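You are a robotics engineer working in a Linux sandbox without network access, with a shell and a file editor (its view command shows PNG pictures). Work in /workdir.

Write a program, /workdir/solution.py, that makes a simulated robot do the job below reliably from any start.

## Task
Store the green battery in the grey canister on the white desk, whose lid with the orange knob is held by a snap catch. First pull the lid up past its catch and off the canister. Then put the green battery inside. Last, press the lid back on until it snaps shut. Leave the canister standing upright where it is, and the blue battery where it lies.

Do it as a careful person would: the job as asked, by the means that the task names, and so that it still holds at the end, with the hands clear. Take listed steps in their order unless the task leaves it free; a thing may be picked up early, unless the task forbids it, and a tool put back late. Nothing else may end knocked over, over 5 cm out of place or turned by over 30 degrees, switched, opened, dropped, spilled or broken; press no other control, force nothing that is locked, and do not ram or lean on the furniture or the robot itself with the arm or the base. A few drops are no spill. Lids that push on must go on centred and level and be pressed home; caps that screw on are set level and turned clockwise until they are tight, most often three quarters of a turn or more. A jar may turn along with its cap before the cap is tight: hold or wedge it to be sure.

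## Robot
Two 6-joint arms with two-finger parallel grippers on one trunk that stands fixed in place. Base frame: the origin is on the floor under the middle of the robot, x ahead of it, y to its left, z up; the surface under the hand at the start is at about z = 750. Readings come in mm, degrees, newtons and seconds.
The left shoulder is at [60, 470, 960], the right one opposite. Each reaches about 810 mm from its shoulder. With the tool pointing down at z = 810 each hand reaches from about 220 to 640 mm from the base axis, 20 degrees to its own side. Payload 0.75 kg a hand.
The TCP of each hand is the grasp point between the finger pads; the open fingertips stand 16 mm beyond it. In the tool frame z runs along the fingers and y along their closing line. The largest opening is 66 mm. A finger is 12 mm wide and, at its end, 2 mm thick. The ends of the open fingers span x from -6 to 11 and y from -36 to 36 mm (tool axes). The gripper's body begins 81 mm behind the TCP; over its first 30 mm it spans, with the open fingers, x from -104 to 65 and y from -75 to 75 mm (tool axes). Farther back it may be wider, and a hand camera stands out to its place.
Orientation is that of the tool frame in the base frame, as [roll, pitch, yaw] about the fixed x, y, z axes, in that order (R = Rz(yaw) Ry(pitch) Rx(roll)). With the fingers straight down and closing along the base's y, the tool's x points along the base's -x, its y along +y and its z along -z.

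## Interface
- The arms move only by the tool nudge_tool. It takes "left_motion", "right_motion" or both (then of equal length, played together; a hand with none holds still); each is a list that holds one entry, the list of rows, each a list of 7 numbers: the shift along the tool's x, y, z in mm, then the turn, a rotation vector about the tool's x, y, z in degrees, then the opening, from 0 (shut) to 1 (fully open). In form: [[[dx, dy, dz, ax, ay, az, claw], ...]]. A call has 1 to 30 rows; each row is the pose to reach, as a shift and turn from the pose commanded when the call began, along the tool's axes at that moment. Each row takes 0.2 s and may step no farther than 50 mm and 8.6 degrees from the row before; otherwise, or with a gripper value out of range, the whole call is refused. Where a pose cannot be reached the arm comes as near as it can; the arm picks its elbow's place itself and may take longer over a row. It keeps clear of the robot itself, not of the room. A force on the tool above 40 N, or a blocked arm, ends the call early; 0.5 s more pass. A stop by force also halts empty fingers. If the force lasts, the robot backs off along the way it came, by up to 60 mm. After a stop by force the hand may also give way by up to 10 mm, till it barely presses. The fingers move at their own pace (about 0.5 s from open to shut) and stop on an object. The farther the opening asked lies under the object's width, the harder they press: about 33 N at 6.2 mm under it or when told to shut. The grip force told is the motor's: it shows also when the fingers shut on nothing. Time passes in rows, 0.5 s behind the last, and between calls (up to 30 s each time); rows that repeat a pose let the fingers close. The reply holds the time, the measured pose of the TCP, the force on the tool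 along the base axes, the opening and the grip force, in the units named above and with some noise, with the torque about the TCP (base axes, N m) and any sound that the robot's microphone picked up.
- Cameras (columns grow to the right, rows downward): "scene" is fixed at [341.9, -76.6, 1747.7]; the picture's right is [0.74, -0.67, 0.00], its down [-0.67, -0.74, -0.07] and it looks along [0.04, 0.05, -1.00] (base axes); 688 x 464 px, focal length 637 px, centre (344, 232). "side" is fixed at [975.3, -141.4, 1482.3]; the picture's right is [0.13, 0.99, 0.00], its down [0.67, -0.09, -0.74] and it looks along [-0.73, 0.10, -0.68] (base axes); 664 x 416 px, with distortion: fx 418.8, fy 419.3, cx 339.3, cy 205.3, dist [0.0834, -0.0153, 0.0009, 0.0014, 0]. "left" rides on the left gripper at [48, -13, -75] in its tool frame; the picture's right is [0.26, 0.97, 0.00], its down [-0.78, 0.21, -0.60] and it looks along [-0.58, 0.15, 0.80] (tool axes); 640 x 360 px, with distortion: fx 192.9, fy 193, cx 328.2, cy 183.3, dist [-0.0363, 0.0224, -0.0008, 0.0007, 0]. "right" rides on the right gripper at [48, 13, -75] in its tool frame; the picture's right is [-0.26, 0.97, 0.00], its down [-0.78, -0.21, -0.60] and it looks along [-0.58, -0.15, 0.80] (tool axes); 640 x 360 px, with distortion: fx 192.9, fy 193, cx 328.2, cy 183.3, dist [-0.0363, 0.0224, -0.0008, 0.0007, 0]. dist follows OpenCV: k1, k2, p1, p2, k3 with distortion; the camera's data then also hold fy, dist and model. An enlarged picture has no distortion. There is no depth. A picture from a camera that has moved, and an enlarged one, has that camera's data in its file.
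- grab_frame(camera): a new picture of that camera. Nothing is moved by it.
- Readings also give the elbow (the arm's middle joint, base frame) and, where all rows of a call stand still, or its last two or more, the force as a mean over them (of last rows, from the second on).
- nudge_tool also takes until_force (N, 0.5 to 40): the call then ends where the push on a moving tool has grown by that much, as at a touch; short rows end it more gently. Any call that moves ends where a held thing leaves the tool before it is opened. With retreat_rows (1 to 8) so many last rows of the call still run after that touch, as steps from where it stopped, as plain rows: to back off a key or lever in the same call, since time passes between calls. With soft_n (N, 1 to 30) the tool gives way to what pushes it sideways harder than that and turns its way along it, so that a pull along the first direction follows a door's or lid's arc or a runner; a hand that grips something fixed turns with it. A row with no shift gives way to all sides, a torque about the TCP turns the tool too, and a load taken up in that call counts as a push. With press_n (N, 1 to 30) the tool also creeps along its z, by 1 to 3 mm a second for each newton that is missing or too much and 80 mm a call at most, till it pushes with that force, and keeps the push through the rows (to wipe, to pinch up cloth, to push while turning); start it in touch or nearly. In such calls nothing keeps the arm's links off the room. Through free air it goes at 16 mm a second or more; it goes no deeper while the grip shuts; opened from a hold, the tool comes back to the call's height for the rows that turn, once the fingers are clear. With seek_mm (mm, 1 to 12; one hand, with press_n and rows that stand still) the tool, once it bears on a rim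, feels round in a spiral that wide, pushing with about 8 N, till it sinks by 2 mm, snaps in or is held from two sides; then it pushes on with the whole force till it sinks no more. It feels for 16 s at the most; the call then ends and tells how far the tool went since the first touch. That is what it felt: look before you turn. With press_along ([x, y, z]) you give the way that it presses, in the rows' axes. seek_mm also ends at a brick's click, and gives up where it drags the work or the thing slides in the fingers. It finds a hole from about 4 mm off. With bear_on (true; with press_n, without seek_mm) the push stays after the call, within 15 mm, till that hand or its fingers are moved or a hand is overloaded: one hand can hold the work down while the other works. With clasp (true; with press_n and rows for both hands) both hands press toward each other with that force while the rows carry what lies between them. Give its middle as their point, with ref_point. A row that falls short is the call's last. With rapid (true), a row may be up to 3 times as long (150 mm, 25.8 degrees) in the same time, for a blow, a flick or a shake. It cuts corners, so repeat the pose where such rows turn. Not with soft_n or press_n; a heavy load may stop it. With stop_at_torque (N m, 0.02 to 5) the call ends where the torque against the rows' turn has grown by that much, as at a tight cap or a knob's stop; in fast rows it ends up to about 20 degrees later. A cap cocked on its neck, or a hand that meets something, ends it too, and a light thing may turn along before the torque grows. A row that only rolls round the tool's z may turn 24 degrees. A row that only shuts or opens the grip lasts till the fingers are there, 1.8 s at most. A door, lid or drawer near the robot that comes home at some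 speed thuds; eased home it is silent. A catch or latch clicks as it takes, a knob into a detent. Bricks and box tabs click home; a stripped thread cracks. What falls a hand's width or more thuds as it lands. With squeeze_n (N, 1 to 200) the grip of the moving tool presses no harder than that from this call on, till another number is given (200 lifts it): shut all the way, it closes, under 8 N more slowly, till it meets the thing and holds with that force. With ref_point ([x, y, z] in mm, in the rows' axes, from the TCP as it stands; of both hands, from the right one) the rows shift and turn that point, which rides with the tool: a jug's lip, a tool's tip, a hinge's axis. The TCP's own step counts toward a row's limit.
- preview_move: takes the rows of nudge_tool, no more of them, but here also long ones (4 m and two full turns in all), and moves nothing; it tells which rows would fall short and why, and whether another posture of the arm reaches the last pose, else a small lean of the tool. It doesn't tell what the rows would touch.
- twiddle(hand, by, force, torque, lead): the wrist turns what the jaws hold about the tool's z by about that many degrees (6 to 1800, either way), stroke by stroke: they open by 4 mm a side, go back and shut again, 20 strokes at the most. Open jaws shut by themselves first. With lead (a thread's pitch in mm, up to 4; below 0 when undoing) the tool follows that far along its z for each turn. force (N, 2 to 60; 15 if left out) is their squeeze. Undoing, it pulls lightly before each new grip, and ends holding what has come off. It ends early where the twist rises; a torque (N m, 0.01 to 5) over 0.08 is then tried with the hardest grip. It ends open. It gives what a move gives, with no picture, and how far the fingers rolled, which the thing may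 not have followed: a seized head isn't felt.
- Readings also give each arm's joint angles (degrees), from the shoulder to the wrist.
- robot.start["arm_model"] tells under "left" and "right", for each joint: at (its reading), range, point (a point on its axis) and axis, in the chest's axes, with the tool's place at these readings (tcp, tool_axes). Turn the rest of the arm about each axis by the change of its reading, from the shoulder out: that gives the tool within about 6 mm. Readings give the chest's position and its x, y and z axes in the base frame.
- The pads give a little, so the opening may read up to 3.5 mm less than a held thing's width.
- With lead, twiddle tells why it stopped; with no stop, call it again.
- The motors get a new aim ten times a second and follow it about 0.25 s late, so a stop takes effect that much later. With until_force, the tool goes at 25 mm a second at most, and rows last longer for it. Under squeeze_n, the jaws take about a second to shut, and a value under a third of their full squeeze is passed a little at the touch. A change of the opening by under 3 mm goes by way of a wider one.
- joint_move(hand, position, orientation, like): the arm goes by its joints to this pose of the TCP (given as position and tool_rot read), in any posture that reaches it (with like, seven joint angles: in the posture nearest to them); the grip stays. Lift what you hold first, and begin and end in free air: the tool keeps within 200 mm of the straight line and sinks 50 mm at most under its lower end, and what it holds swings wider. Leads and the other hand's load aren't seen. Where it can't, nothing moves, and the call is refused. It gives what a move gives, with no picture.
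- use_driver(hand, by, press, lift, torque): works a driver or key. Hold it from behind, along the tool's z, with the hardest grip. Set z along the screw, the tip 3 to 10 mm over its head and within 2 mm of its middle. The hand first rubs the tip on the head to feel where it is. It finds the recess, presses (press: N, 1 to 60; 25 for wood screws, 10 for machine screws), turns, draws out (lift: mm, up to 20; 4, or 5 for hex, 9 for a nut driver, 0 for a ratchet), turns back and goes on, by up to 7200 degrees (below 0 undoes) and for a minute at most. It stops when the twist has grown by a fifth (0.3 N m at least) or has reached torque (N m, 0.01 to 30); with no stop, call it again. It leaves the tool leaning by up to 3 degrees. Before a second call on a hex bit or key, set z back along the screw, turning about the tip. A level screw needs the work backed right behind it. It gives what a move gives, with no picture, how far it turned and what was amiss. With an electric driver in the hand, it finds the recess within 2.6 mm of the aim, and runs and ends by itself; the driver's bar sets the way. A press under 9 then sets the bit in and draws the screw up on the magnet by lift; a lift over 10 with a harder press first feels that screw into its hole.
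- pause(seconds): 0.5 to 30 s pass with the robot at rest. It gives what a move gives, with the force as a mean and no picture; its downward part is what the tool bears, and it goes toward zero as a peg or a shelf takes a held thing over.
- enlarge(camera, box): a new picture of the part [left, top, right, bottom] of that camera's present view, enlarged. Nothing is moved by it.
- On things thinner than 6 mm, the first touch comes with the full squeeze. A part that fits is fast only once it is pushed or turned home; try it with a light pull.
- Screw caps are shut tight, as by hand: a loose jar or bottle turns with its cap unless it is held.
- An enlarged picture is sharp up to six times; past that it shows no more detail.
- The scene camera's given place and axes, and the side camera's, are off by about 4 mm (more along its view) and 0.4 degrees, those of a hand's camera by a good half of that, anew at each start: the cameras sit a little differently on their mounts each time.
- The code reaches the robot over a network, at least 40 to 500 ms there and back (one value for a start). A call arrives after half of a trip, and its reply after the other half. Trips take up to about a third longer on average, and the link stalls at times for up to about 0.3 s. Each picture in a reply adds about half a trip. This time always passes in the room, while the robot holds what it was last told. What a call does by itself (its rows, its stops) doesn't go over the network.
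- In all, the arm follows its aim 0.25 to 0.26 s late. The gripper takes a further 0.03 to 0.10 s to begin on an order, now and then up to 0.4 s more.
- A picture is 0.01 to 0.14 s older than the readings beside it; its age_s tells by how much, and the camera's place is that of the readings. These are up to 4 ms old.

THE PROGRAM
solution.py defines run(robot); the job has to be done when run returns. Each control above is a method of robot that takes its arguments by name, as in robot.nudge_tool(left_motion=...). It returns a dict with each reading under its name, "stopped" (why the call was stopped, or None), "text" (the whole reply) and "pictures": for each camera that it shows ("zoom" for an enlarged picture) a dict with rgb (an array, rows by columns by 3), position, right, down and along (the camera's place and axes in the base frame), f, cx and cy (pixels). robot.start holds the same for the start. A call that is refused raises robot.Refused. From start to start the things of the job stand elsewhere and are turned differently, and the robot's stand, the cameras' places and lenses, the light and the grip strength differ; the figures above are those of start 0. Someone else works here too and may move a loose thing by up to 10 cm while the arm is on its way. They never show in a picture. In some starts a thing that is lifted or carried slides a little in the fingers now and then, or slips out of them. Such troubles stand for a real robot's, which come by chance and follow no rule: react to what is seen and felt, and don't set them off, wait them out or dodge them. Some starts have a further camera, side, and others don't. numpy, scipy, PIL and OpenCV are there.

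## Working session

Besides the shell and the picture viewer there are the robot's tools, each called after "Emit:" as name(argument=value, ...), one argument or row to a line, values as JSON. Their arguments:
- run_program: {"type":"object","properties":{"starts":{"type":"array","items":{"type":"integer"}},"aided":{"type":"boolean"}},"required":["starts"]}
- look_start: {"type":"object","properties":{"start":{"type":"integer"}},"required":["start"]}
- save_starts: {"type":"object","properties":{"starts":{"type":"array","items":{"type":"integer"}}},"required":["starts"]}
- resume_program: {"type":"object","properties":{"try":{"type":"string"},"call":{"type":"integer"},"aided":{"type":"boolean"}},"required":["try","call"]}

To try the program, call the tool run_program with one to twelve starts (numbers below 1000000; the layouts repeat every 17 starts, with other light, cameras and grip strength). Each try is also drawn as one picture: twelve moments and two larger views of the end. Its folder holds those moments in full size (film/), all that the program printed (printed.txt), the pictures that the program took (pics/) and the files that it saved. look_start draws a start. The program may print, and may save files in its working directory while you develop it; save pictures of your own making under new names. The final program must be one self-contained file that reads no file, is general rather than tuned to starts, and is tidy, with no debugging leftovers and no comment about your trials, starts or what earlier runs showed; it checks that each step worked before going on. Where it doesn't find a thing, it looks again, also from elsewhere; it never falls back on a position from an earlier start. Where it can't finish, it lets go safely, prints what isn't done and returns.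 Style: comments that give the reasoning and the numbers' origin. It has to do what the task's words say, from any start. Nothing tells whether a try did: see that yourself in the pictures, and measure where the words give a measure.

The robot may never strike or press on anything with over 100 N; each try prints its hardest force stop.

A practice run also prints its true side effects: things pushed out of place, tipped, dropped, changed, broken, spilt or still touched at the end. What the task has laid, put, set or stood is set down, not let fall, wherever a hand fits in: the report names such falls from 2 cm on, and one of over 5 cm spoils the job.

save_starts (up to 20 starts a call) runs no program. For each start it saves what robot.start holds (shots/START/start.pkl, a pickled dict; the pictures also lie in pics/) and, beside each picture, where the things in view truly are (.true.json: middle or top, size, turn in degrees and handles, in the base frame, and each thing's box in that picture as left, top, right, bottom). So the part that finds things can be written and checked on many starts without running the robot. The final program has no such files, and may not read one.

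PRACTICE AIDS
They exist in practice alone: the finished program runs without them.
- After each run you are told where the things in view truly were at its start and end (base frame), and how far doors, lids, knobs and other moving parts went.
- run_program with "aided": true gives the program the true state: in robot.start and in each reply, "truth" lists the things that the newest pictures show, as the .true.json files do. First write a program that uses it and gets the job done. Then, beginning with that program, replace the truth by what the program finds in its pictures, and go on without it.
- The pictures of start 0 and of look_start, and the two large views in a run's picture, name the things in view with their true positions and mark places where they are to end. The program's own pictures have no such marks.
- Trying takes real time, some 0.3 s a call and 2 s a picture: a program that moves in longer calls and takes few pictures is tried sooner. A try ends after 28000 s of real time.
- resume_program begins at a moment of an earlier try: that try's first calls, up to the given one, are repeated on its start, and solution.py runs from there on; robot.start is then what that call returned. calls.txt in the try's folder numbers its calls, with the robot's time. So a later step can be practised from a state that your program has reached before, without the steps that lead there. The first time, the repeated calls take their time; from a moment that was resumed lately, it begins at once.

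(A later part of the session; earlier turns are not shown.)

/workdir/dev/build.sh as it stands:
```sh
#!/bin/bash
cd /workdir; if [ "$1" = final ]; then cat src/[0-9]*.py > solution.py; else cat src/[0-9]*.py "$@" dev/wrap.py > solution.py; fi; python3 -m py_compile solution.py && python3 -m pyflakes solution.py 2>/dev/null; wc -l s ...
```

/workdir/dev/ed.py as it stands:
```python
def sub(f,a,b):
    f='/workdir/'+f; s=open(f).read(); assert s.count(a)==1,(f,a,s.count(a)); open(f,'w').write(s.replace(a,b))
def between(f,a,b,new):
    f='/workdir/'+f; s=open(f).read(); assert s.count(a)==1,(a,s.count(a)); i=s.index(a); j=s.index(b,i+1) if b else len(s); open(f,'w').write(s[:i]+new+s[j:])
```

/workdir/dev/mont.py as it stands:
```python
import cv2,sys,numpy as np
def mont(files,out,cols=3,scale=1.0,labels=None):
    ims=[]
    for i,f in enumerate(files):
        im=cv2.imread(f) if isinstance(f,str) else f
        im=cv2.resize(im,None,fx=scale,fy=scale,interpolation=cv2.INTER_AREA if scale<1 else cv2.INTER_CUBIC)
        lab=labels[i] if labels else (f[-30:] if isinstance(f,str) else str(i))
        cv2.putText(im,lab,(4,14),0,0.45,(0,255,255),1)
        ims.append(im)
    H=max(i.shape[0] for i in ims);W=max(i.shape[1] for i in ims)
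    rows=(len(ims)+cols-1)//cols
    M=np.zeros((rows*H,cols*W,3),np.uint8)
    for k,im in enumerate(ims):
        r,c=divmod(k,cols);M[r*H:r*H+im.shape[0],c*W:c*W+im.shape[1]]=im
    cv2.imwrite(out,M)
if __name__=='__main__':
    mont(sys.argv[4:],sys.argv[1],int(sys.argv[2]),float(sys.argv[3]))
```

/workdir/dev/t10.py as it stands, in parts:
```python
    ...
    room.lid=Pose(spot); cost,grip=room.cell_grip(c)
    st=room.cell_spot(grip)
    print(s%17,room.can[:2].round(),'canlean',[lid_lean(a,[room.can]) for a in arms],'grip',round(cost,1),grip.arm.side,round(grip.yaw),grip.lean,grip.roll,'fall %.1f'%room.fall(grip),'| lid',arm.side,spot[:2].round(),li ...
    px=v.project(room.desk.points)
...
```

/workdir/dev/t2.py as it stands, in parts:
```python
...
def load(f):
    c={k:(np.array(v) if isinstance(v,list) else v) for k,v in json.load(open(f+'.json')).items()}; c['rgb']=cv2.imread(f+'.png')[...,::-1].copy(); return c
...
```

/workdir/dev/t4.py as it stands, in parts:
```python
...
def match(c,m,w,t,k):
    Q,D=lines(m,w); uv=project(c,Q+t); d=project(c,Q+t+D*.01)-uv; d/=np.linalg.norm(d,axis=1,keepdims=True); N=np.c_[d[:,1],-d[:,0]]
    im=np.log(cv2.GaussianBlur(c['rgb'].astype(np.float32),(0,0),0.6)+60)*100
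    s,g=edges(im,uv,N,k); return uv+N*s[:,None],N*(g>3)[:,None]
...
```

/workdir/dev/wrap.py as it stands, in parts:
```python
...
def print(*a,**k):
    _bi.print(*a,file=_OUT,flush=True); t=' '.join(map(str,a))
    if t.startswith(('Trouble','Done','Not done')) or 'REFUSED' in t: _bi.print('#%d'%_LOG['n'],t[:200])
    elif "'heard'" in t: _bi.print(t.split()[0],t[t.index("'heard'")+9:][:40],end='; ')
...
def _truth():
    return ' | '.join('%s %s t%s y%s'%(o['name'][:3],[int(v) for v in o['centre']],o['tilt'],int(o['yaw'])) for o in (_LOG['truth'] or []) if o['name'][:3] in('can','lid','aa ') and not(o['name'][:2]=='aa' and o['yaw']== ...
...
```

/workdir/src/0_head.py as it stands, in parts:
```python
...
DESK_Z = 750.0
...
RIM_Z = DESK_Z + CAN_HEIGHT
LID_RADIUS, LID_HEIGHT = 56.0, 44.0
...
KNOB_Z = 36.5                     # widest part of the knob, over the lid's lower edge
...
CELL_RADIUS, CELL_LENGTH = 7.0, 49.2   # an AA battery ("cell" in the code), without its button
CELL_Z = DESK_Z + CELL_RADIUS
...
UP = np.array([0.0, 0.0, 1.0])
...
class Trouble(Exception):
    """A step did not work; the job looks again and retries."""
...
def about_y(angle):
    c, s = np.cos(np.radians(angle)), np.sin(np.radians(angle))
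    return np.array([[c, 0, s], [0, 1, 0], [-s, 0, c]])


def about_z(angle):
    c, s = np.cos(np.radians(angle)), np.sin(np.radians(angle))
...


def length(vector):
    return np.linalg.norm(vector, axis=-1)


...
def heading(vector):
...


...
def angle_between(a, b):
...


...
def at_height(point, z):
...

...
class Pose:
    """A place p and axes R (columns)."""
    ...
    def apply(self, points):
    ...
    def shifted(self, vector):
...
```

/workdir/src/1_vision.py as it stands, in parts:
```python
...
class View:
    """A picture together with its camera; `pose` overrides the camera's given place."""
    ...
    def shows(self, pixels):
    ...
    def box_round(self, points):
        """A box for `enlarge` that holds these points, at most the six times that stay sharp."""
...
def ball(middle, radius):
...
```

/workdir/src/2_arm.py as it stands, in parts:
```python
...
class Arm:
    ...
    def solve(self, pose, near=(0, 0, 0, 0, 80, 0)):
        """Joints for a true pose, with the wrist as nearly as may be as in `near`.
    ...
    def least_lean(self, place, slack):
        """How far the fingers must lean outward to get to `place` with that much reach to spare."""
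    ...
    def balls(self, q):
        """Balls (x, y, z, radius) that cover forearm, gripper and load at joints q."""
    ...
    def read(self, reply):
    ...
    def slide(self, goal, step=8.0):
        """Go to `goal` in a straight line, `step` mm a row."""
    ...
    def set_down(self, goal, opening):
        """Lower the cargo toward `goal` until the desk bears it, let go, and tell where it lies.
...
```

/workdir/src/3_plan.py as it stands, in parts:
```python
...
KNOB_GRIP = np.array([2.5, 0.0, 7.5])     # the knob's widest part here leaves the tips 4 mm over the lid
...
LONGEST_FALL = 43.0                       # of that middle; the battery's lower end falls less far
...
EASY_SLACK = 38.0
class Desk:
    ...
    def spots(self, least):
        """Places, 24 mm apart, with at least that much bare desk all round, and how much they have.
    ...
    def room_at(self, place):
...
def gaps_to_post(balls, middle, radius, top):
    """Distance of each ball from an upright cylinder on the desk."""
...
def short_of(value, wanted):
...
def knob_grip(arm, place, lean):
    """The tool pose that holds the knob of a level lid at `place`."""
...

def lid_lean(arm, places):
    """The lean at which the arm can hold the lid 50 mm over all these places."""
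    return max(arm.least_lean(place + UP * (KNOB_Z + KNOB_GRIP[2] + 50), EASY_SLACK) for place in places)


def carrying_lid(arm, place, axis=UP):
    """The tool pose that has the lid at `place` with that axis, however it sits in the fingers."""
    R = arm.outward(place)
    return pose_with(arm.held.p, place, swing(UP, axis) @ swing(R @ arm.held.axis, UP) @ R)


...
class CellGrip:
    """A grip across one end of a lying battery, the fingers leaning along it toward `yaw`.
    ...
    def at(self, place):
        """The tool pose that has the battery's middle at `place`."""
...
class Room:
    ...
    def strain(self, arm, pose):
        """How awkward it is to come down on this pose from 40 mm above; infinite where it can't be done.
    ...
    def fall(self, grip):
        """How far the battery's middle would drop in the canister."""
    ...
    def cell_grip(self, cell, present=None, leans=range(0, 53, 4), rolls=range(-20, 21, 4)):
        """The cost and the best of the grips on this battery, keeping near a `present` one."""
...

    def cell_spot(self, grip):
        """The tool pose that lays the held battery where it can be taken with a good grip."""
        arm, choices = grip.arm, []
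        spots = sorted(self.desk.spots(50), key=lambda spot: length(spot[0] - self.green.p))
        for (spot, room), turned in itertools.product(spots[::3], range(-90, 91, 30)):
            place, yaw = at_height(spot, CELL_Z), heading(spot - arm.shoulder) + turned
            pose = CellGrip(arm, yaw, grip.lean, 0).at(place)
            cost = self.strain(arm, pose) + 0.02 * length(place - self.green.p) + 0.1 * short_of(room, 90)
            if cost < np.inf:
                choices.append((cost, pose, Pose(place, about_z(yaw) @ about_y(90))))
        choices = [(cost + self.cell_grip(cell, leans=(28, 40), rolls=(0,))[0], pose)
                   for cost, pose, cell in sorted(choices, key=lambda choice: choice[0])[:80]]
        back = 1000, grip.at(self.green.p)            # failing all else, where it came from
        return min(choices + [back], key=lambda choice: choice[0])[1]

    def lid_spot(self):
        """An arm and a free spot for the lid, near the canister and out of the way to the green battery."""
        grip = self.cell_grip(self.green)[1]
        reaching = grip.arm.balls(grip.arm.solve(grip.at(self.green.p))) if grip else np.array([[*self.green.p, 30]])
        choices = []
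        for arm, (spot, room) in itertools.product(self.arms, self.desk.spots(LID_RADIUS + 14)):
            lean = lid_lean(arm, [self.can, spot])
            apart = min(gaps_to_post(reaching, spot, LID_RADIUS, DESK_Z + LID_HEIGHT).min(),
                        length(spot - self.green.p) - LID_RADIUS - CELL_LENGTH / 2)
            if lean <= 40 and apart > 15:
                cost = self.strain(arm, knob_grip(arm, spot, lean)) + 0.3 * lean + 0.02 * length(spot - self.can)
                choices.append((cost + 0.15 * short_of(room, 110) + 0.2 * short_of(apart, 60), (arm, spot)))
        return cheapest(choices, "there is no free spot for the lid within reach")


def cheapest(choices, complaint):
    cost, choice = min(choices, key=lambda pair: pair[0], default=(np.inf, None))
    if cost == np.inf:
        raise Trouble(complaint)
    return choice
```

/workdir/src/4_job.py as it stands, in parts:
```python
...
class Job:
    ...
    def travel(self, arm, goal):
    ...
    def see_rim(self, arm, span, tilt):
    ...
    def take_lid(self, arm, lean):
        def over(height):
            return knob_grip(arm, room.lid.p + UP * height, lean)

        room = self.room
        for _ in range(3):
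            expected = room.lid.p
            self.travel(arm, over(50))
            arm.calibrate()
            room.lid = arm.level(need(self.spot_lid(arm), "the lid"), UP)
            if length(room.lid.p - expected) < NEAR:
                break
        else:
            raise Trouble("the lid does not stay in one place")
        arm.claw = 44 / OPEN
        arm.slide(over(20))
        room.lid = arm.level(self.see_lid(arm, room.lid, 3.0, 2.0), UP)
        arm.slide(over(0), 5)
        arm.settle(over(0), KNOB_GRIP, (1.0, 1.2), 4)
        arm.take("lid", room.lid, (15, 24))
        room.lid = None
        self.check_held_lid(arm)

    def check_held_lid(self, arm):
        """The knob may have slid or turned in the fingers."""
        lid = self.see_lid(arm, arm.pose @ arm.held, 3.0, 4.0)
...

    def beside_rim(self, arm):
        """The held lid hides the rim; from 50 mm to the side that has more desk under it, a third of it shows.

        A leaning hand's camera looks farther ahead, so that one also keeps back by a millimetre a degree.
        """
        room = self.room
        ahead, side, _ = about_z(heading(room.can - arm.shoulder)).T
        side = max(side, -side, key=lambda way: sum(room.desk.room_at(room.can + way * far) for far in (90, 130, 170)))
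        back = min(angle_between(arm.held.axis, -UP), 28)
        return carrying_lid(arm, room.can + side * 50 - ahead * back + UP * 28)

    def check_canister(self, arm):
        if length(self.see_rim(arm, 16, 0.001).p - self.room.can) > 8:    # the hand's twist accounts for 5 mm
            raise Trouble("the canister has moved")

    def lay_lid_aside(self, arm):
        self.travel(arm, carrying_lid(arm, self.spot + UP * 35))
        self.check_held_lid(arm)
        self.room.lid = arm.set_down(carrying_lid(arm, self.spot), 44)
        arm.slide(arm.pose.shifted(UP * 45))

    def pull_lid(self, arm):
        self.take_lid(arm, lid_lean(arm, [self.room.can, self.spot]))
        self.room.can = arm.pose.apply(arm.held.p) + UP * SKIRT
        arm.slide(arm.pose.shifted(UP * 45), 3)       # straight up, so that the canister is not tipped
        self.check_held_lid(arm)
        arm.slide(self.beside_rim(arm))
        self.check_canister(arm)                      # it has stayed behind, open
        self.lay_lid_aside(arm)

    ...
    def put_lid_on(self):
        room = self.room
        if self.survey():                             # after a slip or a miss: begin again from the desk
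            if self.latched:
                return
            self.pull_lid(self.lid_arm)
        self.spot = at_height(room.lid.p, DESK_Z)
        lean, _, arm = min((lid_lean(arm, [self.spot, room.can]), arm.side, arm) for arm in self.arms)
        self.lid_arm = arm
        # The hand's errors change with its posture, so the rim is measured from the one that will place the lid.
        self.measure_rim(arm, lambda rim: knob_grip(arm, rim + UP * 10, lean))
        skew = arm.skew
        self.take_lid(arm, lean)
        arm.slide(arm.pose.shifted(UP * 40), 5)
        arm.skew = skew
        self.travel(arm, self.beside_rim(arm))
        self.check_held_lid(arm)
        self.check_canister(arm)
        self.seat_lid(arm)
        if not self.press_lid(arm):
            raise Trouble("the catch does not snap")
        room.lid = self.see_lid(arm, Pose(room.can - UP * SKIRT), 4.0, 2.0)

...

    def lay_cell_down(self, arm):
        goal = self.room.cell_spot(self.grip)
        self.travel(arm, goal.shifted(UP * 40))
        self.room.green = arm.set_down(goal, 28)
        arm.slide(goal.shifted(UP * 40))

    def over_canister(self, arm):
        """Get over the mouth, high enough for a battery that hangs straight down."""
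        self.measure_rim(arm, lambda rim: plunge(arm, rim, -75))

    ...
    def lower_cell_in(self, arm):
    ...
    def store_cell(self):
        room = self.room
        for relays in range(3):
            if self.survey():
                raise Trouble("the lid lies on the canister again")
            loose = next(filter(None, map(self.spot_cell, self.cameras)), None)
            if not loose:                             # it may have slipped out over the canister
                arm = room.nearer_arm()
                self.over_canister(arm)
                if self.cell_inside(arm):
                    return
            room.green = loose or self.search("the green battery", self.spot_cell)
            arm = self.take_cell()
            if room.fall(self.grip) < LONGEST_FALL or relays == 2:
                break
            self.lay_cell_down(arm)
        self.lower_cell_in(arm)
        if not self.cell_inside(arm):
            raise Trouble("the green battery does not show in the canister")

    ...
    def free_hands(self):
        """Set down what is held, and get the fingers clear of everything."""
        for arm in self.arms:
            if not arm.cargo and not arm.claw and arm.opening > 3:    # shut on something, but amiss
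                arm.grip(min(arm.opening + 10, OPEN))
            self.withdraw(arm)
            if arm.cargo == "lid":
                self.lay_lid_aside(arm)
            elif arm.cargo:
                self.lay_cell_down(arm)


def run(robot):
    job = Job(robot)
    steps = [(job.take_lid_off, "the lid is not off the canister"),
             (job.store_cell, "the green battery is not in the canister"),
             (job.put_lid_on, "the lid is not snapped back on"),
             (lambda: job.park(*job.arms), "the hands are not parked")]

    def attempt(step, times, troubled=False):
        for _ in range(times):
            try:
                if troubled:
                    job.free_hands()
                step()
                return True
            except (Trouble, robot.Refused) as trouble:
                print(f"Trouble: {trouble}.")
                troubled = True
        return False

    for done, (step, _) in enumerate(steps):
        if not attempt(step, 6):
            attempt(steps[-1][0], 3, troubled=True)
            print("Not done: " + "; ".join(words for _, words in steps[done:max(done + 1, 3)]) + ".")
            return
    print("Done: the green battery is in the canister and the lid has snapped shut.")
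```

```bash
cd /workdir; for s in 2 13; do grep -v "fit cell\|fit fingers" runs/017_start$s/trace.txt | grep -B9 -A4 "slipped" | sed 's/| lid[^|]*//' | cut -c1-210; done; cat > dev/grips.py <<'E'
import pickle,glob,sys,numpy as np,re
for d in sorted(glob.glob(f'/workdir/runs/{sys.argv[1]}*/trace.txt')):
    t=open(d).read().split('\n'); L=pickle.load(open(d.replace('trace.txt','log.pkl'),'rb')); cg=None
    for i,l in enumerate(t):
        if 'choose_grip' in l: cg=l.split('choose_grip')[1].split('[')[0]
        m=re.match(r'#(\d+) grip \w+ \(0,\) -> ([\d.]+)',l)
        if m and float(m[2])<16:
            n=int(m[1]); print(d.split('/')[-2],n,cg,t[i-1].split('->')[1].split(']')[0],[x['w'] for x in L['moves'] if n<=x['n']<n+14][:8])
E
python3 dev/grips.py 012; python3 dev/grips.py 017
```

```text
#39 t62 fit rim p [294.9  -5.1 874.6] d [ -3.9   2.1 -10.4] axis [-0.6 -0.9 57.3] share 1.00 
#40 t62 << choose_grip right 13 44 0 fall 37 [594.6 -40.3 757. ] [ 46.  60.  59. -44.  32.  65.]
#45 t74 << level [587.  -39.5 758.8] skew [-0.3 -1.7  0. ]
#45 t74 << choose_grip right 14 44 0 fall 37 [587.  -39.5 758.8] [ 46.  58.  62. -45.  31.  66.]
#47 settle True rounds 1 [1.5 0.1 3.3] -> [-0.9  0.2 -1. ] [-0.   0.   0.4] q [ 46.  56.  62. -43.  31.  63.]
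#48 t79 << level [586.  -40.4 758.5] skew [-0.3 -0.7  0. ]
#49 settle True rounds 0 [-0.   0.5  0.7] -> [-0.   0.5  0.7] [ 0.3 -0.2  0.4] q [ 46.  58.  63. -49.  29.  69.]
#50 grip right (0,) -> 12.9
#52 joint_move {'stopped': 'stopped (right hand): the held thing left the tool; the commanded pose is now the measured one', 'stopped (right hand)': 'the held thing left the tool; the commanded pose is now the 
Trouble: the right arm's move ended early: the battery slipped out of the fingers.
#52 t87 >> free_hands
#53 t90 >> store_cell
#57 t98 fit lid p [ 430.9 -173.4  866. ] d [-9.6  1.3 -7.7] axis [10.2 -3.  56.3] share 0.36 can [294, -8, 817] t0 y-35 | aa  [564, -58, 757] t80 y16 
#57 t98 fit lid p [ 416.2 -178.2  753.1] d [1.1 0.2 3.1] axis [-0.6 -0.1 57.3] share 0.96 
--
#59 t98 fit rim p [295.   -5.2 874.7] d [ -3.9   2.1 -10.3] axis [-0.6 -0.9 57.3] share 1.00 
#60 t98 << choose_grip right 15 44 0 fall 37 [571.2 -57.4 757. ] [ 46.  54.  73. -55.  25.  76.]
#65 t110 << level [564.8 -56.3 759. ] skew [-0.3 -1.7  0. ]
#65 t110 << choose_grip right 15 44 0 fall 37 [564.8 -56.3 759. ] [ 46.  53.  73. -53.  26.  74.]
#66 settle True rounds 0 [ 0.2 -0.7 -0.5] -> [ 0.2 -0.7 -0.5] [-0.2 -0.2 -0.2] q [ 46.  51.  74. -51.  27.  72.]
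#67 t114 << level [563.7 -57.2 758.7] skew [-0.3 -0.8 -0. ]
#68 settle True rounds 0 [ 0.2 -0.3  0.8] -> [ 0.2 -0.3  0.8] [-0.2  0.  -0.3] q [ 47.  53.  74. -56.  26.  78.]
#69 grip right (0,) -> 12.9
#71 joint_move {'stopped': 'stopped (right hand): the held thing left the tool; the commanded pose is now the measured one', 'stopped (right hand)': 'the held thing left the tool; the commanded pose is now the 
Trouble: the right arm's move ended early: the battery slipped out of the fingers.
#71 t121 >> free_hands
#72 t124 >> store_cell
#76 t132 fit lid p [ 431.  -179.6  864.6] d [-9.5 -4.9 -9.1] axis [13.8  7.9 55.1] share 0.34 can [294, -8, 817] t0 y-35 | aa  [548, -62, 757] t63 y18 
#76 t132 fit lid p [ 416.2 -178.2  753. ] d [1.1 0.2 3. ] axis [-0.6 -0.1 57.3] share 0.97 
#41 t51 fit rim p [327.8 -85.9 877.7] d [-0.   8.8 -7.3] axis [-0.1  0.1 57.3] share 0.97 
#42 t51 << choose_grip right 110 44 -8 fall 35 [513.  -41.8 757. ] [  29.   63.   53.   49.   61. -108.]
#47 t62 << level [523.7 -51.6 764.2] skew [ 1.8  1.  -0.1]
#47 t62 << choose_grip right 107 44 -8 fall 35 [523.7 -51.6 764.2] [  28.   61.   55.   52.   60. -109.]
#48 settle True rounds 0 [ 0.1 -0.2  0.7] -> [ 0.1 -0.2  0.7] [-0.4 -0.3  0.4] q [  28.   59.   55.   50.   62. -107.]
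#49 t65 << level [524.9 -52.5 764.3] skew [ 1.8  1.3 -0.2]
#50 settle True rounds 0 [ 0.4  0.4 -0.3] -> [ 0.4  0.4 -0.3] [-0.2  0.   0. ] q [  27.   62.   55.   51.   61. -109.]
#51 grip right (0,) -> 13.0
#52 nudge_tool {'stopped': 'stopped in row 7 (right hand): the held thing left the tool; the commanded pose is now the measured one'}
Trouble: the right arm's move ended early: the battery slipped out of the fingers.
#53 t72 >> free_hands
#54 t74 >> store_cell
#58 t83 fit lid p [ 476.  -269.5  866.1] d [-8.  -8.7 -7.6] axis [10.2  9.3 55.6] share 0.27 can [327, -91, 817] t0 y129 | aa  [514, -49, 757] t44 y111
#58 t83 fit lid p [ 477.9 -286.1  747.8] d [ 0.2 -0.  -2.2] axis [-0.5 -0.5 57.3] share 0.99 
012_start0 54  right 4 16 20 fall 39   [0.6 0.4 2.4 [12.9, 12.9, 12.9, 12.9, 12.9, 12.9]
012_start10 48  right 55 40 0 fall 37   [-0.7 -0.2 -0.  [12.9, 12.9, 12.9, 12.9, 12.9, 12.9, 12.9, 12.9]
012_start12 51  left 7 28 -12 fall 37   [0.9 0.2 0.5 [12.7, 12.7, 12.7, 12.9, 12.9, 12.9, 12.9, 12.9]
012_start13 48  right 107 44 -8 fall 35   [0.8 0.2 0.8 [13.0, 13.0, 12.8, 12.8, 12.8, 12.8, 12.8, 17.8]
012_start14 51  right 73 44 0 fall 37   [ 0.9  0.2 -0.1 [13.0, 13.0, 13.0, 13.0, 13.0, 13.0, 13.0, 18.0]
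012_start15 47  right 65 12 8 fall 43   [0.8 0.7 0.2 [12.9, 12.9, 12.9, 12.9, 12.9, 12.9, 12.9, 12.9]
012_start16 53  right -10 40 0 fall 37   [-0.5  0.7 -0.6 [13.2, 13.2, 13.2, 13.2, 13.2, 13.2, 13.2, 13.2]
012_start2 53  right 14 44 0 fall 37   [-0.7 -0.5 -1.  [12.9, 12.9, 12.9, 12.9, 12.9, 12.9, 12.9, 18.1]
012_start4 61  left 19 32 -16 fall 52   [ 0.8 -1.8  1.4 [13.0, 13.0, 12.8, 12.8, 12.8, 12.8, 12.8, 12.8]
012_start4 89  left -132 8 0 fall 62   [ 0.7  0.2 -0.7 [13.0, 13.0, 13.0, 13.0, 13.0, 13.0, 13.0, 13.0]
012_start4 121  right 42 32 -16 fall 35   [0.  1.5 0.9 [13.1, 13.0, 13.0, 13.0, 13.0, 13.0, 13.0, 13.0]
012_start6 49  left -45 44 -12 fall 34   [ 0.8 -0.1 -0.2 [13.0, 13.0, 13.0, 13.0, 13.0, 13.0, 13.0, 13.0]
012_start7 51  right 36 20 0 fall 41   [0.  0.2 0.6 [13.3, 13.3, 13.3, 13.3, 13.3, 13.3, 13.3, 13.3]
012_start9 51  left -109 44 8 fall 35   [ 0.4  1.1 -0.4 [13.0, 13.0, 13.0, 13.0, 13.0, 13.0, 13.0, 13.0]
017_start0 55  right 4 16 20 fall 39   [0.6 0.9 1.9 [12.9, 12.9, 12.9, 12.9, 12.9, 12.9, 12.9, 12.9]
017_start12 54  left 7 28 -12 fall 37   [ 0.5 -0.4  0.7 [12.9, 12.9, 12.9, 12.9, 12.9, 12.9, 12.9, 12.9]
017_start13 51  right 107 44 -8 fall 35   [ 0.4  0.4 -0.3 [13.0, 0.0, 0.0, 65.9]
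017_start13 72  right 106 44 -4 fall 36   [-0.  -0.1  0.  [13.0, 13.0, 13.0, 13.0, 13.0, 13.0, 13.0, 17.9]
017_start14 53  right 73 44 0 fall 37   [ 0.2 -0.8  0.  [13.0, 13.0, 13.0, 13.0, 13.0, 13.0, 13.0, 13.0]
017_start15 52  right 64 12 12 fall 42   [1. 0. 1. [12.9, 12.9, 12.9, 12.9, 12.9, 12.9, 12.9, 12.9]
017_start16 52  right -11 44 0 fall 37   [ 0.7 -1.2  0.7 [13.2, 13.2, 13.2, 13.2, 13.2, 13.2, 13.2, 13.2]
017_start2 50  right 14 44 0 fall 37   [-0.   0.5  0.7 [12.9, 0.0, 0.0, 65.9, 65.9]
017_start2 69  right 15 44 0 fall 37   [ 0.2 -0.3  0.8 [12.9, 0.0, 0.0, 65.9, 65.9]
017_start2 88  right 17 44 0 fall 37   [ 0.6 -0.6  0.6 [12.9, 12.9, 12.9, 12.9, 12.9, 12.9, 12.9, 17.8]
017_start4 61  left 18 32 -12 fall 56   [ 0.8 -1.1  1.4 [13.0, 13.0, 12.8, 12.8, 12.8, 12.8, 12.8, 12.8]
017_start4 91  left 2 28 0 fall 59   [-0. -0.  0. [13.0, 13.0, 13.0, 13.0, 13.0, 13.0, 13.0, 13.0]
017_start4 121  left 3 28 0 fall 59   [ 0.7  1.1 -0.2 [13.0, 13.0, 13.0, 13.0, 13.0, 13.0, 13.0, 18.0]
017_start6 52  left -44 44 -12 fall 34   [-0.6 -0.9  0.4 [13.0, 13.0, 13.0, 13.0, 13.0, 13.0, 13.0, 13.0]
```

```bash
cd /workdir; grep "choose_grip\|set_down\|lid_spot" runs/017_start4/trace.txt runs/012_start4/trace.txt | cut -c1-210; cat > dev/x_slip.py <<'E'
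def run(robot):
    def pics(tag):
        r=robot.enlarge(camera='right',box=[200,60,440,195]); cv2.imwrite(f'p_{tag}_r.png',r['pictures']['zoom']['rgb'][...,::-1])
        v=View(robot.grab_frame(camera='side')['pictures']['side']); r=robot.enlarge(camera='side',box=v.box_round(ball(np.array([575,-45,775.]),50))); cv2.imwrite(f'p_{tag}_s.png',r['pictures']['zoom']['rgb'][...,::-1])
        _bi.print(tag,_truth())
    pics(0)
    R=Rotation.from_euler('xyz',robot.start['right_tool_rot'],degrees=True).as_matrix()
    for k in range(1,4):
        r=robot.nudge_tool(right_motion=[[[*(R.T@UP*6*j).tolist(),0,0,0,0] for j in range(1,5)]]); _bi.print(r['right_position'],r['right_grip_width'],r['right_finger_force']); pics(k)
E
dev/build.sh dev/x_slip.py
```

```text
runs/017_start4/trace.txt:#10 t18 << lid_spot right [ 367.  -293.5  750. ] 0
runs/017_start4/trace.txt:#34 t61 << set_down [ 369.9 -292.1  752.3]
runs/017_start4/trace.txt:#42 t68 << choose_grip right 17 28 20 fall 36 [562.5  32.7 757. ] [43. 65. 43. 14. 39. 22.]
runs/017_start4/trace.txt:#47 t82 << choose_grip left 9 32 -12 fall 56 [568.   29.3 756.8] [-48.  61.  52.  31.  44. -79.]
runs/017_start4/trace.txt:#47 t82 << choose_grip left 9 32 -12 fall 56 [568.   29.3 756.8] [-48.  61.  52.  31.  44. -79.]
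runs/017_start4/trace.txt:#54 t105 << choose_grip left 18 32 -12 fall 56 [563.3  41.7 754.9] [-49.  62.  51.  34.  49. -89.]
runs/017_start4/trace.txt:#71 t137 << set_down [635.3 161.6 755.7]
runs/017_start4/trace.txt:#80 t148 << choose_grip left 2 28 0 fall 56 [633.8 155.2 757. ] [-35.  58.  56.  24.  45. -50.]
runs/017_start4/trace.txt:#85 t162 << choose_grip left 2 28 0 fall 59 [635.1 163.6 755.2] [-34.  58.  57.  23.  44. -49.]
runs/017_start4/trace.txt:#100 t188 << set_down [632.7 161.4 761.1]
runs/017_start4/trace.txt:#109 t200 << choose_grip left 2 28 0 fall 59 [632.2 162.2 757. ] [-34.  57.  57.  23.  45. -49.]
runs/017_start4/trace.txt:#114 t214 << choose_grip left 3 28 0 fall 59 [633.5 169.6 756.6] [-33.  57.  58.  23.  44. -50.]
runs/012_start4/trace.txt:#32 t58 << set_down [631.5 162.1 749.6]
runs/012_start4/trace.txt:#40 t68 << choose_grip right 17 28 20 fall 36 [562.6  32.7 757. ] [45. 65. 44.  5. 37. 29.]
runs/012_start4/trace.txt:#45 t82 << choose_grip left 12 36 -12 fall 55 [566.9  31.8 755.9] [-49.  62.  51.  35.  46. -84.]
runs/012_start4/trace.txt:#45 t82 << choose_grip left 12 36 -12 fall 55 [566.9  31.8 755.9] [-49.  62.  51.  35.  46. -84.]
runs/012_start4/trace.txt:#52 t105 << choose_grip left 19 32 -16 fall 52 [563.   40.8 755.1] [-49.  60.  55.  36.  44. -93.]
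runs/012_start4/trace.txt:#71 t144 << set_down [465.1  88.2 755.6]
runs/012_start4/trace.txt:#79 t156 << choose_grip left -134 8 0 fall 62 [474.4  85.3 757. ] [-39.  58.  53.  -9.  70.  99.]
runs/012_start4/trace.txt:#84 t169 << choose_grip left -132 8 0 fall 62 [466.9  89.4 754.5] [-39.  55.  58.  -9.  67.  98.]
runs/012_start4/trace.txt:#101 t199 << set_down [463.6  90.1 756.2]
runs/012_start4/trace.txt:#109 t210 << choose_grip right 45 40 -20 fall 33 [469.8  87.5 757. ] [ 62.  63.  50. -41.  42.  37.]
runs/012_start4/trace.txt:#114 t224 << choose_grip right 42 32 -16 fall 35 [464.5  77.2 754.1] [ 61.  65.  43. -31.  51.  32.]
runs/012_start4/trace.txt:#246 t432 << set_down [636.4 155.7 755.6]
runs/012_start4/trace.txt:#296 t515 << set_down [645.6 148.7 763. ]
runs/012_start4/trace.txt:#359 t626 << set_down [630.7 105.4 750. ]
runs/012_start4/trace.txt:#396 t691 << set_down [637.7  99.1 750.4]
runs/012_start4/trace.txt:#433 t755 << set_down [643.4  91.5 749.3]
1443 solution.py
```

Emit:
resume_program(
  try="017_start2",
  call=50,
  aided=true,
)

```text
start 2: the program ran to its end; ended at 95 s after 15 calls; force stops 0; side effects: battery is still touched; picture: runs/018_start2/film.png
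truly, at the start (base frame, mm): canister middle [296.0, -7.0, 817.0], turned -35.0 degrees; aa battery middle [587.0, -41.0, 757.0], turned 15.0 degrees; lid middle [296.0, -7.0, 893.0], turned -35.0 degrees; aa battery middle [246.0, -207.0, 757.0], turned -45.0 degrees
truly, at the end (base frame, mm): canister middle [294.0, -8.0, 817.0], turned -35.0 degrees; aa battery middle [576.0, -47.0, 782.0], turned 13.0 degrees; lid middle [414.0, -180.0, 772.0], turned -59.0 degrees; jewellery tree middle [834.0, 104.0, 873.0], turned -69.0 degrees; aa battery middle [246.0, -207.0, 757.0], turned -45.0 degrees
0 can [294, -8, 817] t0 y-35 | aa  [587, -40, 757] t1 y15 | lid [414, -180, 772] t0 y-59
[564.6, -47.4, 770.1] 12.9 33.2
1 can [294, -8, 817] t0 y-35 | aa  [583, -44, 758] t1 y15 | lid [414, -180, 772] t0 y-59
[563.1, -48.2, 789.3] 12.9 33.3
2 can [294, -8, 817] t0 y-35 | aa  [582, -45, 777] t2 y15 | lid [414, -180, 772] t0 y-59
[562.3, -48.6, 809.9] 12.9 32.8
3 can [294, -8, 817] t0 y-35 | aa  [576, -47, 782] t44 y13 | lid [414, -180, 772] t0 y-59
```

```bash
cd /workdir; python3 dev/mont.py view/a.png 4 0.65 runs/018_start2/p_?_r.png runs/018_start2/p_?_s.png
```

```text
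(no output)
```

View /workdir/view/a.png

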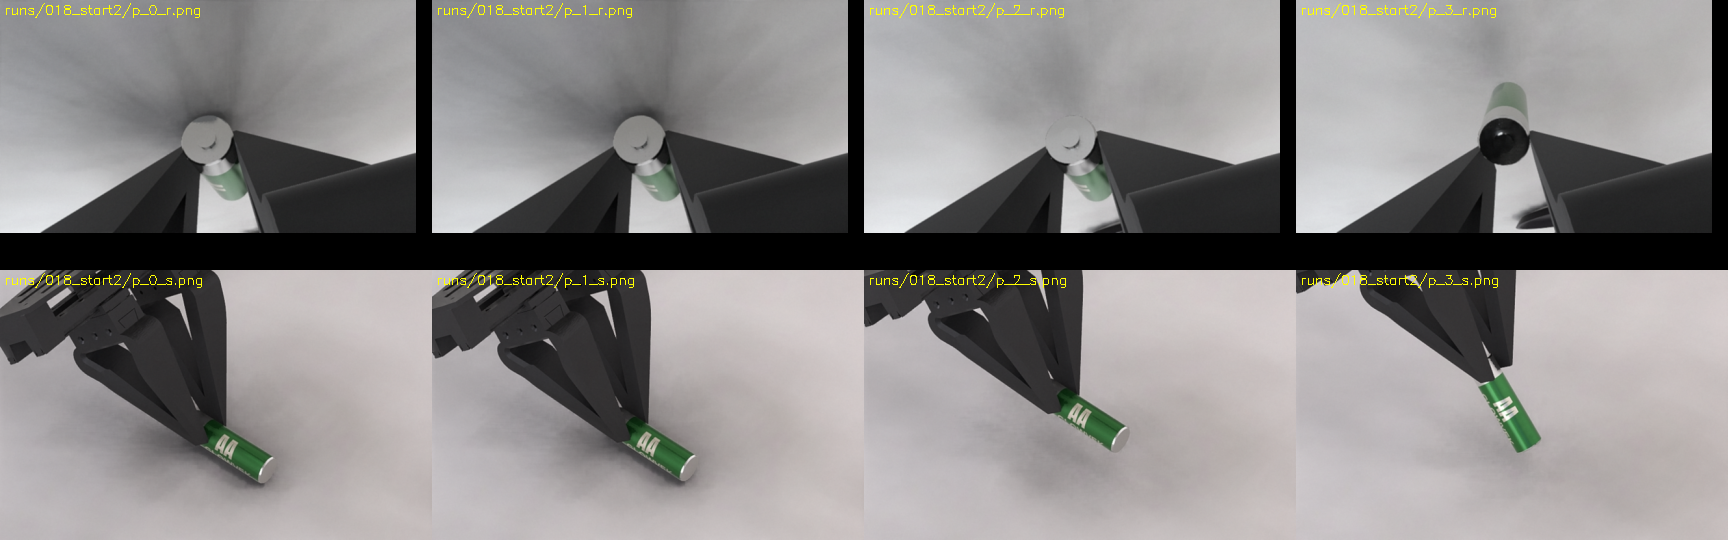

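```bash
cd /workdir; python3 - <<'E'
import sys; sys.path.insert(0,'dev')
from ed import *
between('src/3_plan.py','def lid_lean','def carrying_lid','''def lid_lean(arm, places):
    """The lean at which the arm can hold the lid 50 mm higher than the rim over all these places."""
    return max(arm.least_lean(at_height(place, RIM_Z + 50 + KNOB_Z + KNOB_GRIP[2]), EASY_SLACK) for place in places)


''')
between('src/3_plan.py','    def cell_spot','def cheapest','''    def cell_spot(self, grip):
        """The tool pose, if any, that lays the held battery where a grip for a short fall can be had."""
        arm, best = grip.arm, (np.inf, None)
        for (spot, room), turned in itertools.product(self.desk.spots(50)[::2], range(-80, 81, 20)):
            place, yaw = at_height(spot, CELL_Z), heading(spot - arm.shoulder) + turned
            pose = CellGrip(arm, yaw, grip.lean, 0).at(place)
            cost = self.strain(arm, pose) + 0.02 * length(place - self.green.p) + 0.1 * short_of(room, 90)
            if cost < np.inf:
                more, second = self.cell_grip(Pose(place, about_z(yaw) @ about_y(90)), leans=(28, 40), rolls=(0,))
                if cost + more < best[0] and self.fall(second) < LONGEST_FALL - 2:
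                    best = cost + more, pose
        return best[1]

    def lid_spot(self):
        """An arm and a free spot for the lid, near the canister and out of the way to the green battery."""
        grip = self.cell_grip(self.green)[1]
        reaching = grip.arm.balls(grip.arm.solve(grip.at(self.green.p))) if grip else np.array([[*self.green.p, 30]])
        choices = []
        for arm, (spot, room) in itertools.product(self.arms, self.desk.spots(LID_RADIUS + 14)):
            lean = lid_lean(arm, [self.can, spot])
            apart = min(gaps_to_post(reaching, spot, LID_RADIUS, DESK_Z + LID_HEIGHT).min(),
                        length(spot - self.green.p) - LID_RADIUS - CELL_LENGTH / 2)
            if lean <= 40 and apart > 15:
                cost = self.strain(arm, knob_grip(arm, spot, lean)) + 0.4 * lean + 0.02 * length(spot - self.can)
                if self.blue:                         # the lid is better not carried over it
                    cost += 0.05 * short_of(length((np.linspace(spot, self.can) - self.blue.p)[:, :2]).min(), 90)
                choices.append((cost + 0.15 * short_of(room, 110) + 0.2 * short_of(apart, 60), (arm, spot)))
        return cheapest(choices, "there is no free spot for the lid within reach")


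''')
between('src/4_job.py','    def lay_lid_aside','    def pull_lid','''    def carry_lid(self, arm, goal):
        """Take the lid up and across to `goal`, level all the way: should it slip out, it lands flat."""
        for pose in (arm.pose, goal):
            arm.slide(carrying_lid(arm, at_height(pose.apply(arm.held.p), self.room.can[2] + OVER_RIM)), 14)
            self.check_held_lid(arm)

    def lay_lid_aside(self, arm):
        self.carry_lid(arm, carrying_lid(arm, self.spot))
        arm.slide(carrying_lid(arm, self.spot + UP * 35), 14)
        self.room.lid = arm.set_down(carrying_lid(arm, self.spot), 44)
        arm.slide(arm.pose.shifted(UP * 45))

''')
s=open('src/4_job.py').read()
s=s.replace('''    def carry_lid(self, arm, goal):
        """Take the lid up and across to `goal`, level all the way: should it slip out, it lands flat."""
        for pose in (arm.pose, goal):
            arm.slide(carrying_lid(arm, at_height(pose.apply(arm.held.p), self.room.can[2] + OVER_RIM)), 14)''','''    def carry_lid(self, arm, goal):
        """Take the lid up to 32 mm over the rim and across to over `goal`, level: if it slips out, it lands flat."""
        for place in (arm.pose.apply(arm.held.p), goal):
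            arm.slide(carrying_lid(arm, at_height(place, self.room.can[2] + 32)), 14)''')
s=s.replace('self.carry_lid(arm, carrying_lid(arm, self.spot))','self.carry_lid(arm, self.spot)')
open('src/4_job.py','w').write(s)
between('src/4_job.py','    def beside_rim','    def carry_lid','''    def check_canister(self, arm):
        """See, with the lid in hand, that the canister stands open where it stood.

        The lid hides the rim; from 50 mm to the side that has more desk under it,
        a third of it shows.  A leaning hand's camera looks farther ahead, so that
        one also keeps back, by a millimetre a degree.
        """
        room = self.room
        ahead, side, _ = about_z(heading(room.can - arm.shoulder)).T
        side = max(side, -side, key=lambda way: sum(room.desk.room_at(room.can + way * far) for far in (90, 130, 170)))
        self.carry_lid(arm, room.can + side * 50 - ahead * min(angle_between(arm.held.axis, -UP), 28))
        if length(self.see_rim(arm, 16, 0.001).p - room.can) > 9:         # the hand's twist accounts for 5 mm
            raise Trouble("the canister has moved")

''')
sub('src/4_job.py','''        self.check_held_lid(arm)
        arm.slide(self.beside_rim(arm))
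        self.check_canister(arm)                      # it has stayed behind, open
''','''        self.check_canister(arm)
''')
sub('src/4_job.py','''        arm.slide(arm.pose.shifted(UP * 45), 3)       # straight up''','''        arm.slide(arm.pose.shifted(UP * 30), 3)       # straight up''')
sub('src/4_job.py','''        self.travel(arm, self.beside_rim(arm))
        self.check_held_lid(arm)
''','')
between('src/4_job.py','    def lay_cell_down','    def over_canister','''    def lay_cell_down(self, arm, goal):
        self.travel(arm, goal.shifted(UP * 40))
        self.room.green = arm.set_down(goal, 28)
        arm.slide(goal.shifted(UP * 40))

''')
between('src/4_job.py','''            if room.fall(self.grip) < LONGEST_FALL or relays == 2:''','        self.lower_cell_in(arm)','''            better = room.cell_spot(self.grip) if relays < 2 and room.fall(self.grip) > LONGEST_FALL else None
            if not better:
                break
            self.lay_cell_down(arm, better)
''')
sub('src/4_job.py','''            elif arm.cargo:
                self.lay_cell_down(arm)''','''            elif arm.cargo:
                self.lay_cell_down(arm, self.grip.at(self.room.green.p))''')
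sub('src/4_job.py','if not attempt(step, 6):','if not attempt(step, 8):')
sub('dev/t10.py',"    st=room.cell_spot(grip)\n","    t=time.time(); st=room.cell_spot(grip) or Pose([0,0,0]); print(round(time.time()-t,1),st.p[:2].round(),end=' ')\n")
E
python3 dev/t10.py; dev/build.sh; python3 dev/mont.py view/a.png 5 1.4 runs/017*/desk.png
```

```text
0.8 [ 565. -160.] 0 [432. -59.] canlean [34, 10] grip 57.2 right 7 12 20 fall 40.8 | lid right [ 425. -266.] 10 120 q can [48. 36. 62. -0. 72.  0.] True
1.0 [601. -80.] 1 [294. -88.] canlean [24, 0] grip 39.7 right 100 44 -16 fall 33.3 | lid right [ 443. -233.] 0 112 q can [58. 21. 86.  0. 73.  0.] True
1.6 [ 609. -154.] 2 [297. -10.] canlean [4, 0] grip 37.7 right 13 40 0 fall 37.4 | lid right [ 411. -182.] 0 111 q can [63. 36. 62.  0. 82.  0.] True
1.9 [434. 276.] 3 [236.  61.] canlean [0, 10] grip 38.3 left -105 44 0 fall 37.2 | lid left [428. 139.] 0 110 q can [-67.  21.  87.   0.  72.   0.] True
0.8 [448. 113.] 4 [385. -59.] canlean [28, 2] grip 56.9 left 16 28 -12 fall 53.8 | lid right [ 509. -213.] 2 115 q can [52. 35. 63.  0. 80.  0.] True
1.4 [ 647. -144.] 5 [ 327. -132.] canlean [38, 0] grip 38.3 right -16 40 0 fall 37.4 | lid right [ 515. -274.] 0 119 q can [52. 18. 91.  0. 71. -0.] True
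0.1 [638.  75.] 6 [466.  58.] canlean [16, 40] grip 41.3 left -47 44 -16 fall 33.3 | lid left [317. -31.] 16 78 q can [-45.  37.  62.  -0.  66.   0.] True
1.0 [ 603. -157.] 7 [352. -75.] canlean [26, 0] grip 43.5 right 31 24 0 fall 40.3 | lid right [ 499. -274.] 0 116 q can [54. 30. 72.  0. 78.  0.] True
1.4 [ 586. -107.] 8 [297. -90.] canlean [24, 0] grip 41.7 right 11 24 0 fall 40.3 | lid right [ 451. -237.] 0 122 q can [58. 21. 86.  0. 73. -0.] True
0.5 [560.  -5.] 9 [320. -17.] canlean [8, 0] grip 40.7 left -113 44 16 fall 33.3 | lid right [ 429. -186.] 0 117 q can [60. 37. 60.  0. 83. -0.] True
1.5 [560. -16.] 10 [255. -75.] canlean [16, 0] grip 37.9 right 50 40 0 fall 37.4 | lid right [ 385. -225.] 0 118 q can [64. 20. 88.  0. 72. -0.] True
1.0 [ 557. -190.] 11 [327.   4.] canlean [4, 6] grip 38.5 right 56 44 8 fall 35.3 | lid right [ 419. -317.] 6 131 q can [61. 37. 60.  0. 77. -0.] True
0.7 [554. 159.] 12 [334.   2.] canlean [6, 6] grip 42.3 left 2 28 -8 fall 37.9 | lid right [ 497. -169.] 6 128 q can [60. 37. 60. -0. 77.  0.] True
1.0 [ 600. -173.] 13 [325. -93.] canlean [28, 0] grip 38.5 right 111 44 -8 fall 35.3 | lid right [ 480. -299.] 0 118 q can [55. 24. 82.  0. 74.  0.] True
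1.1 [ 536. -168.] 14 [314. -33.] canlean [12, 0] grip 37.2 right 66 44 0 fall 37.2 | lid right [ 384. -223.] 0 118 q can [60. 33. 67.  0. 80. -0.] True
1.6 [ 561. -119.] 15 [ 328. -105.] canlean [32, 0] grip 51.2 right 66 16 20 fall 39.4 | lid right [ 473. -250.] 0 116 q can [54. 22. 85.  0. 73.  0.] True
1.7 [ 690. -238.] 16 [ 363. -117.] canlean [38, 0] grip 38.0 right -8 44 0 fall 37.2 | lid right [ 517. -310.] 0 126 q can [49. 24. 81.  0. 75. -0.] True
1435 solution.py
```

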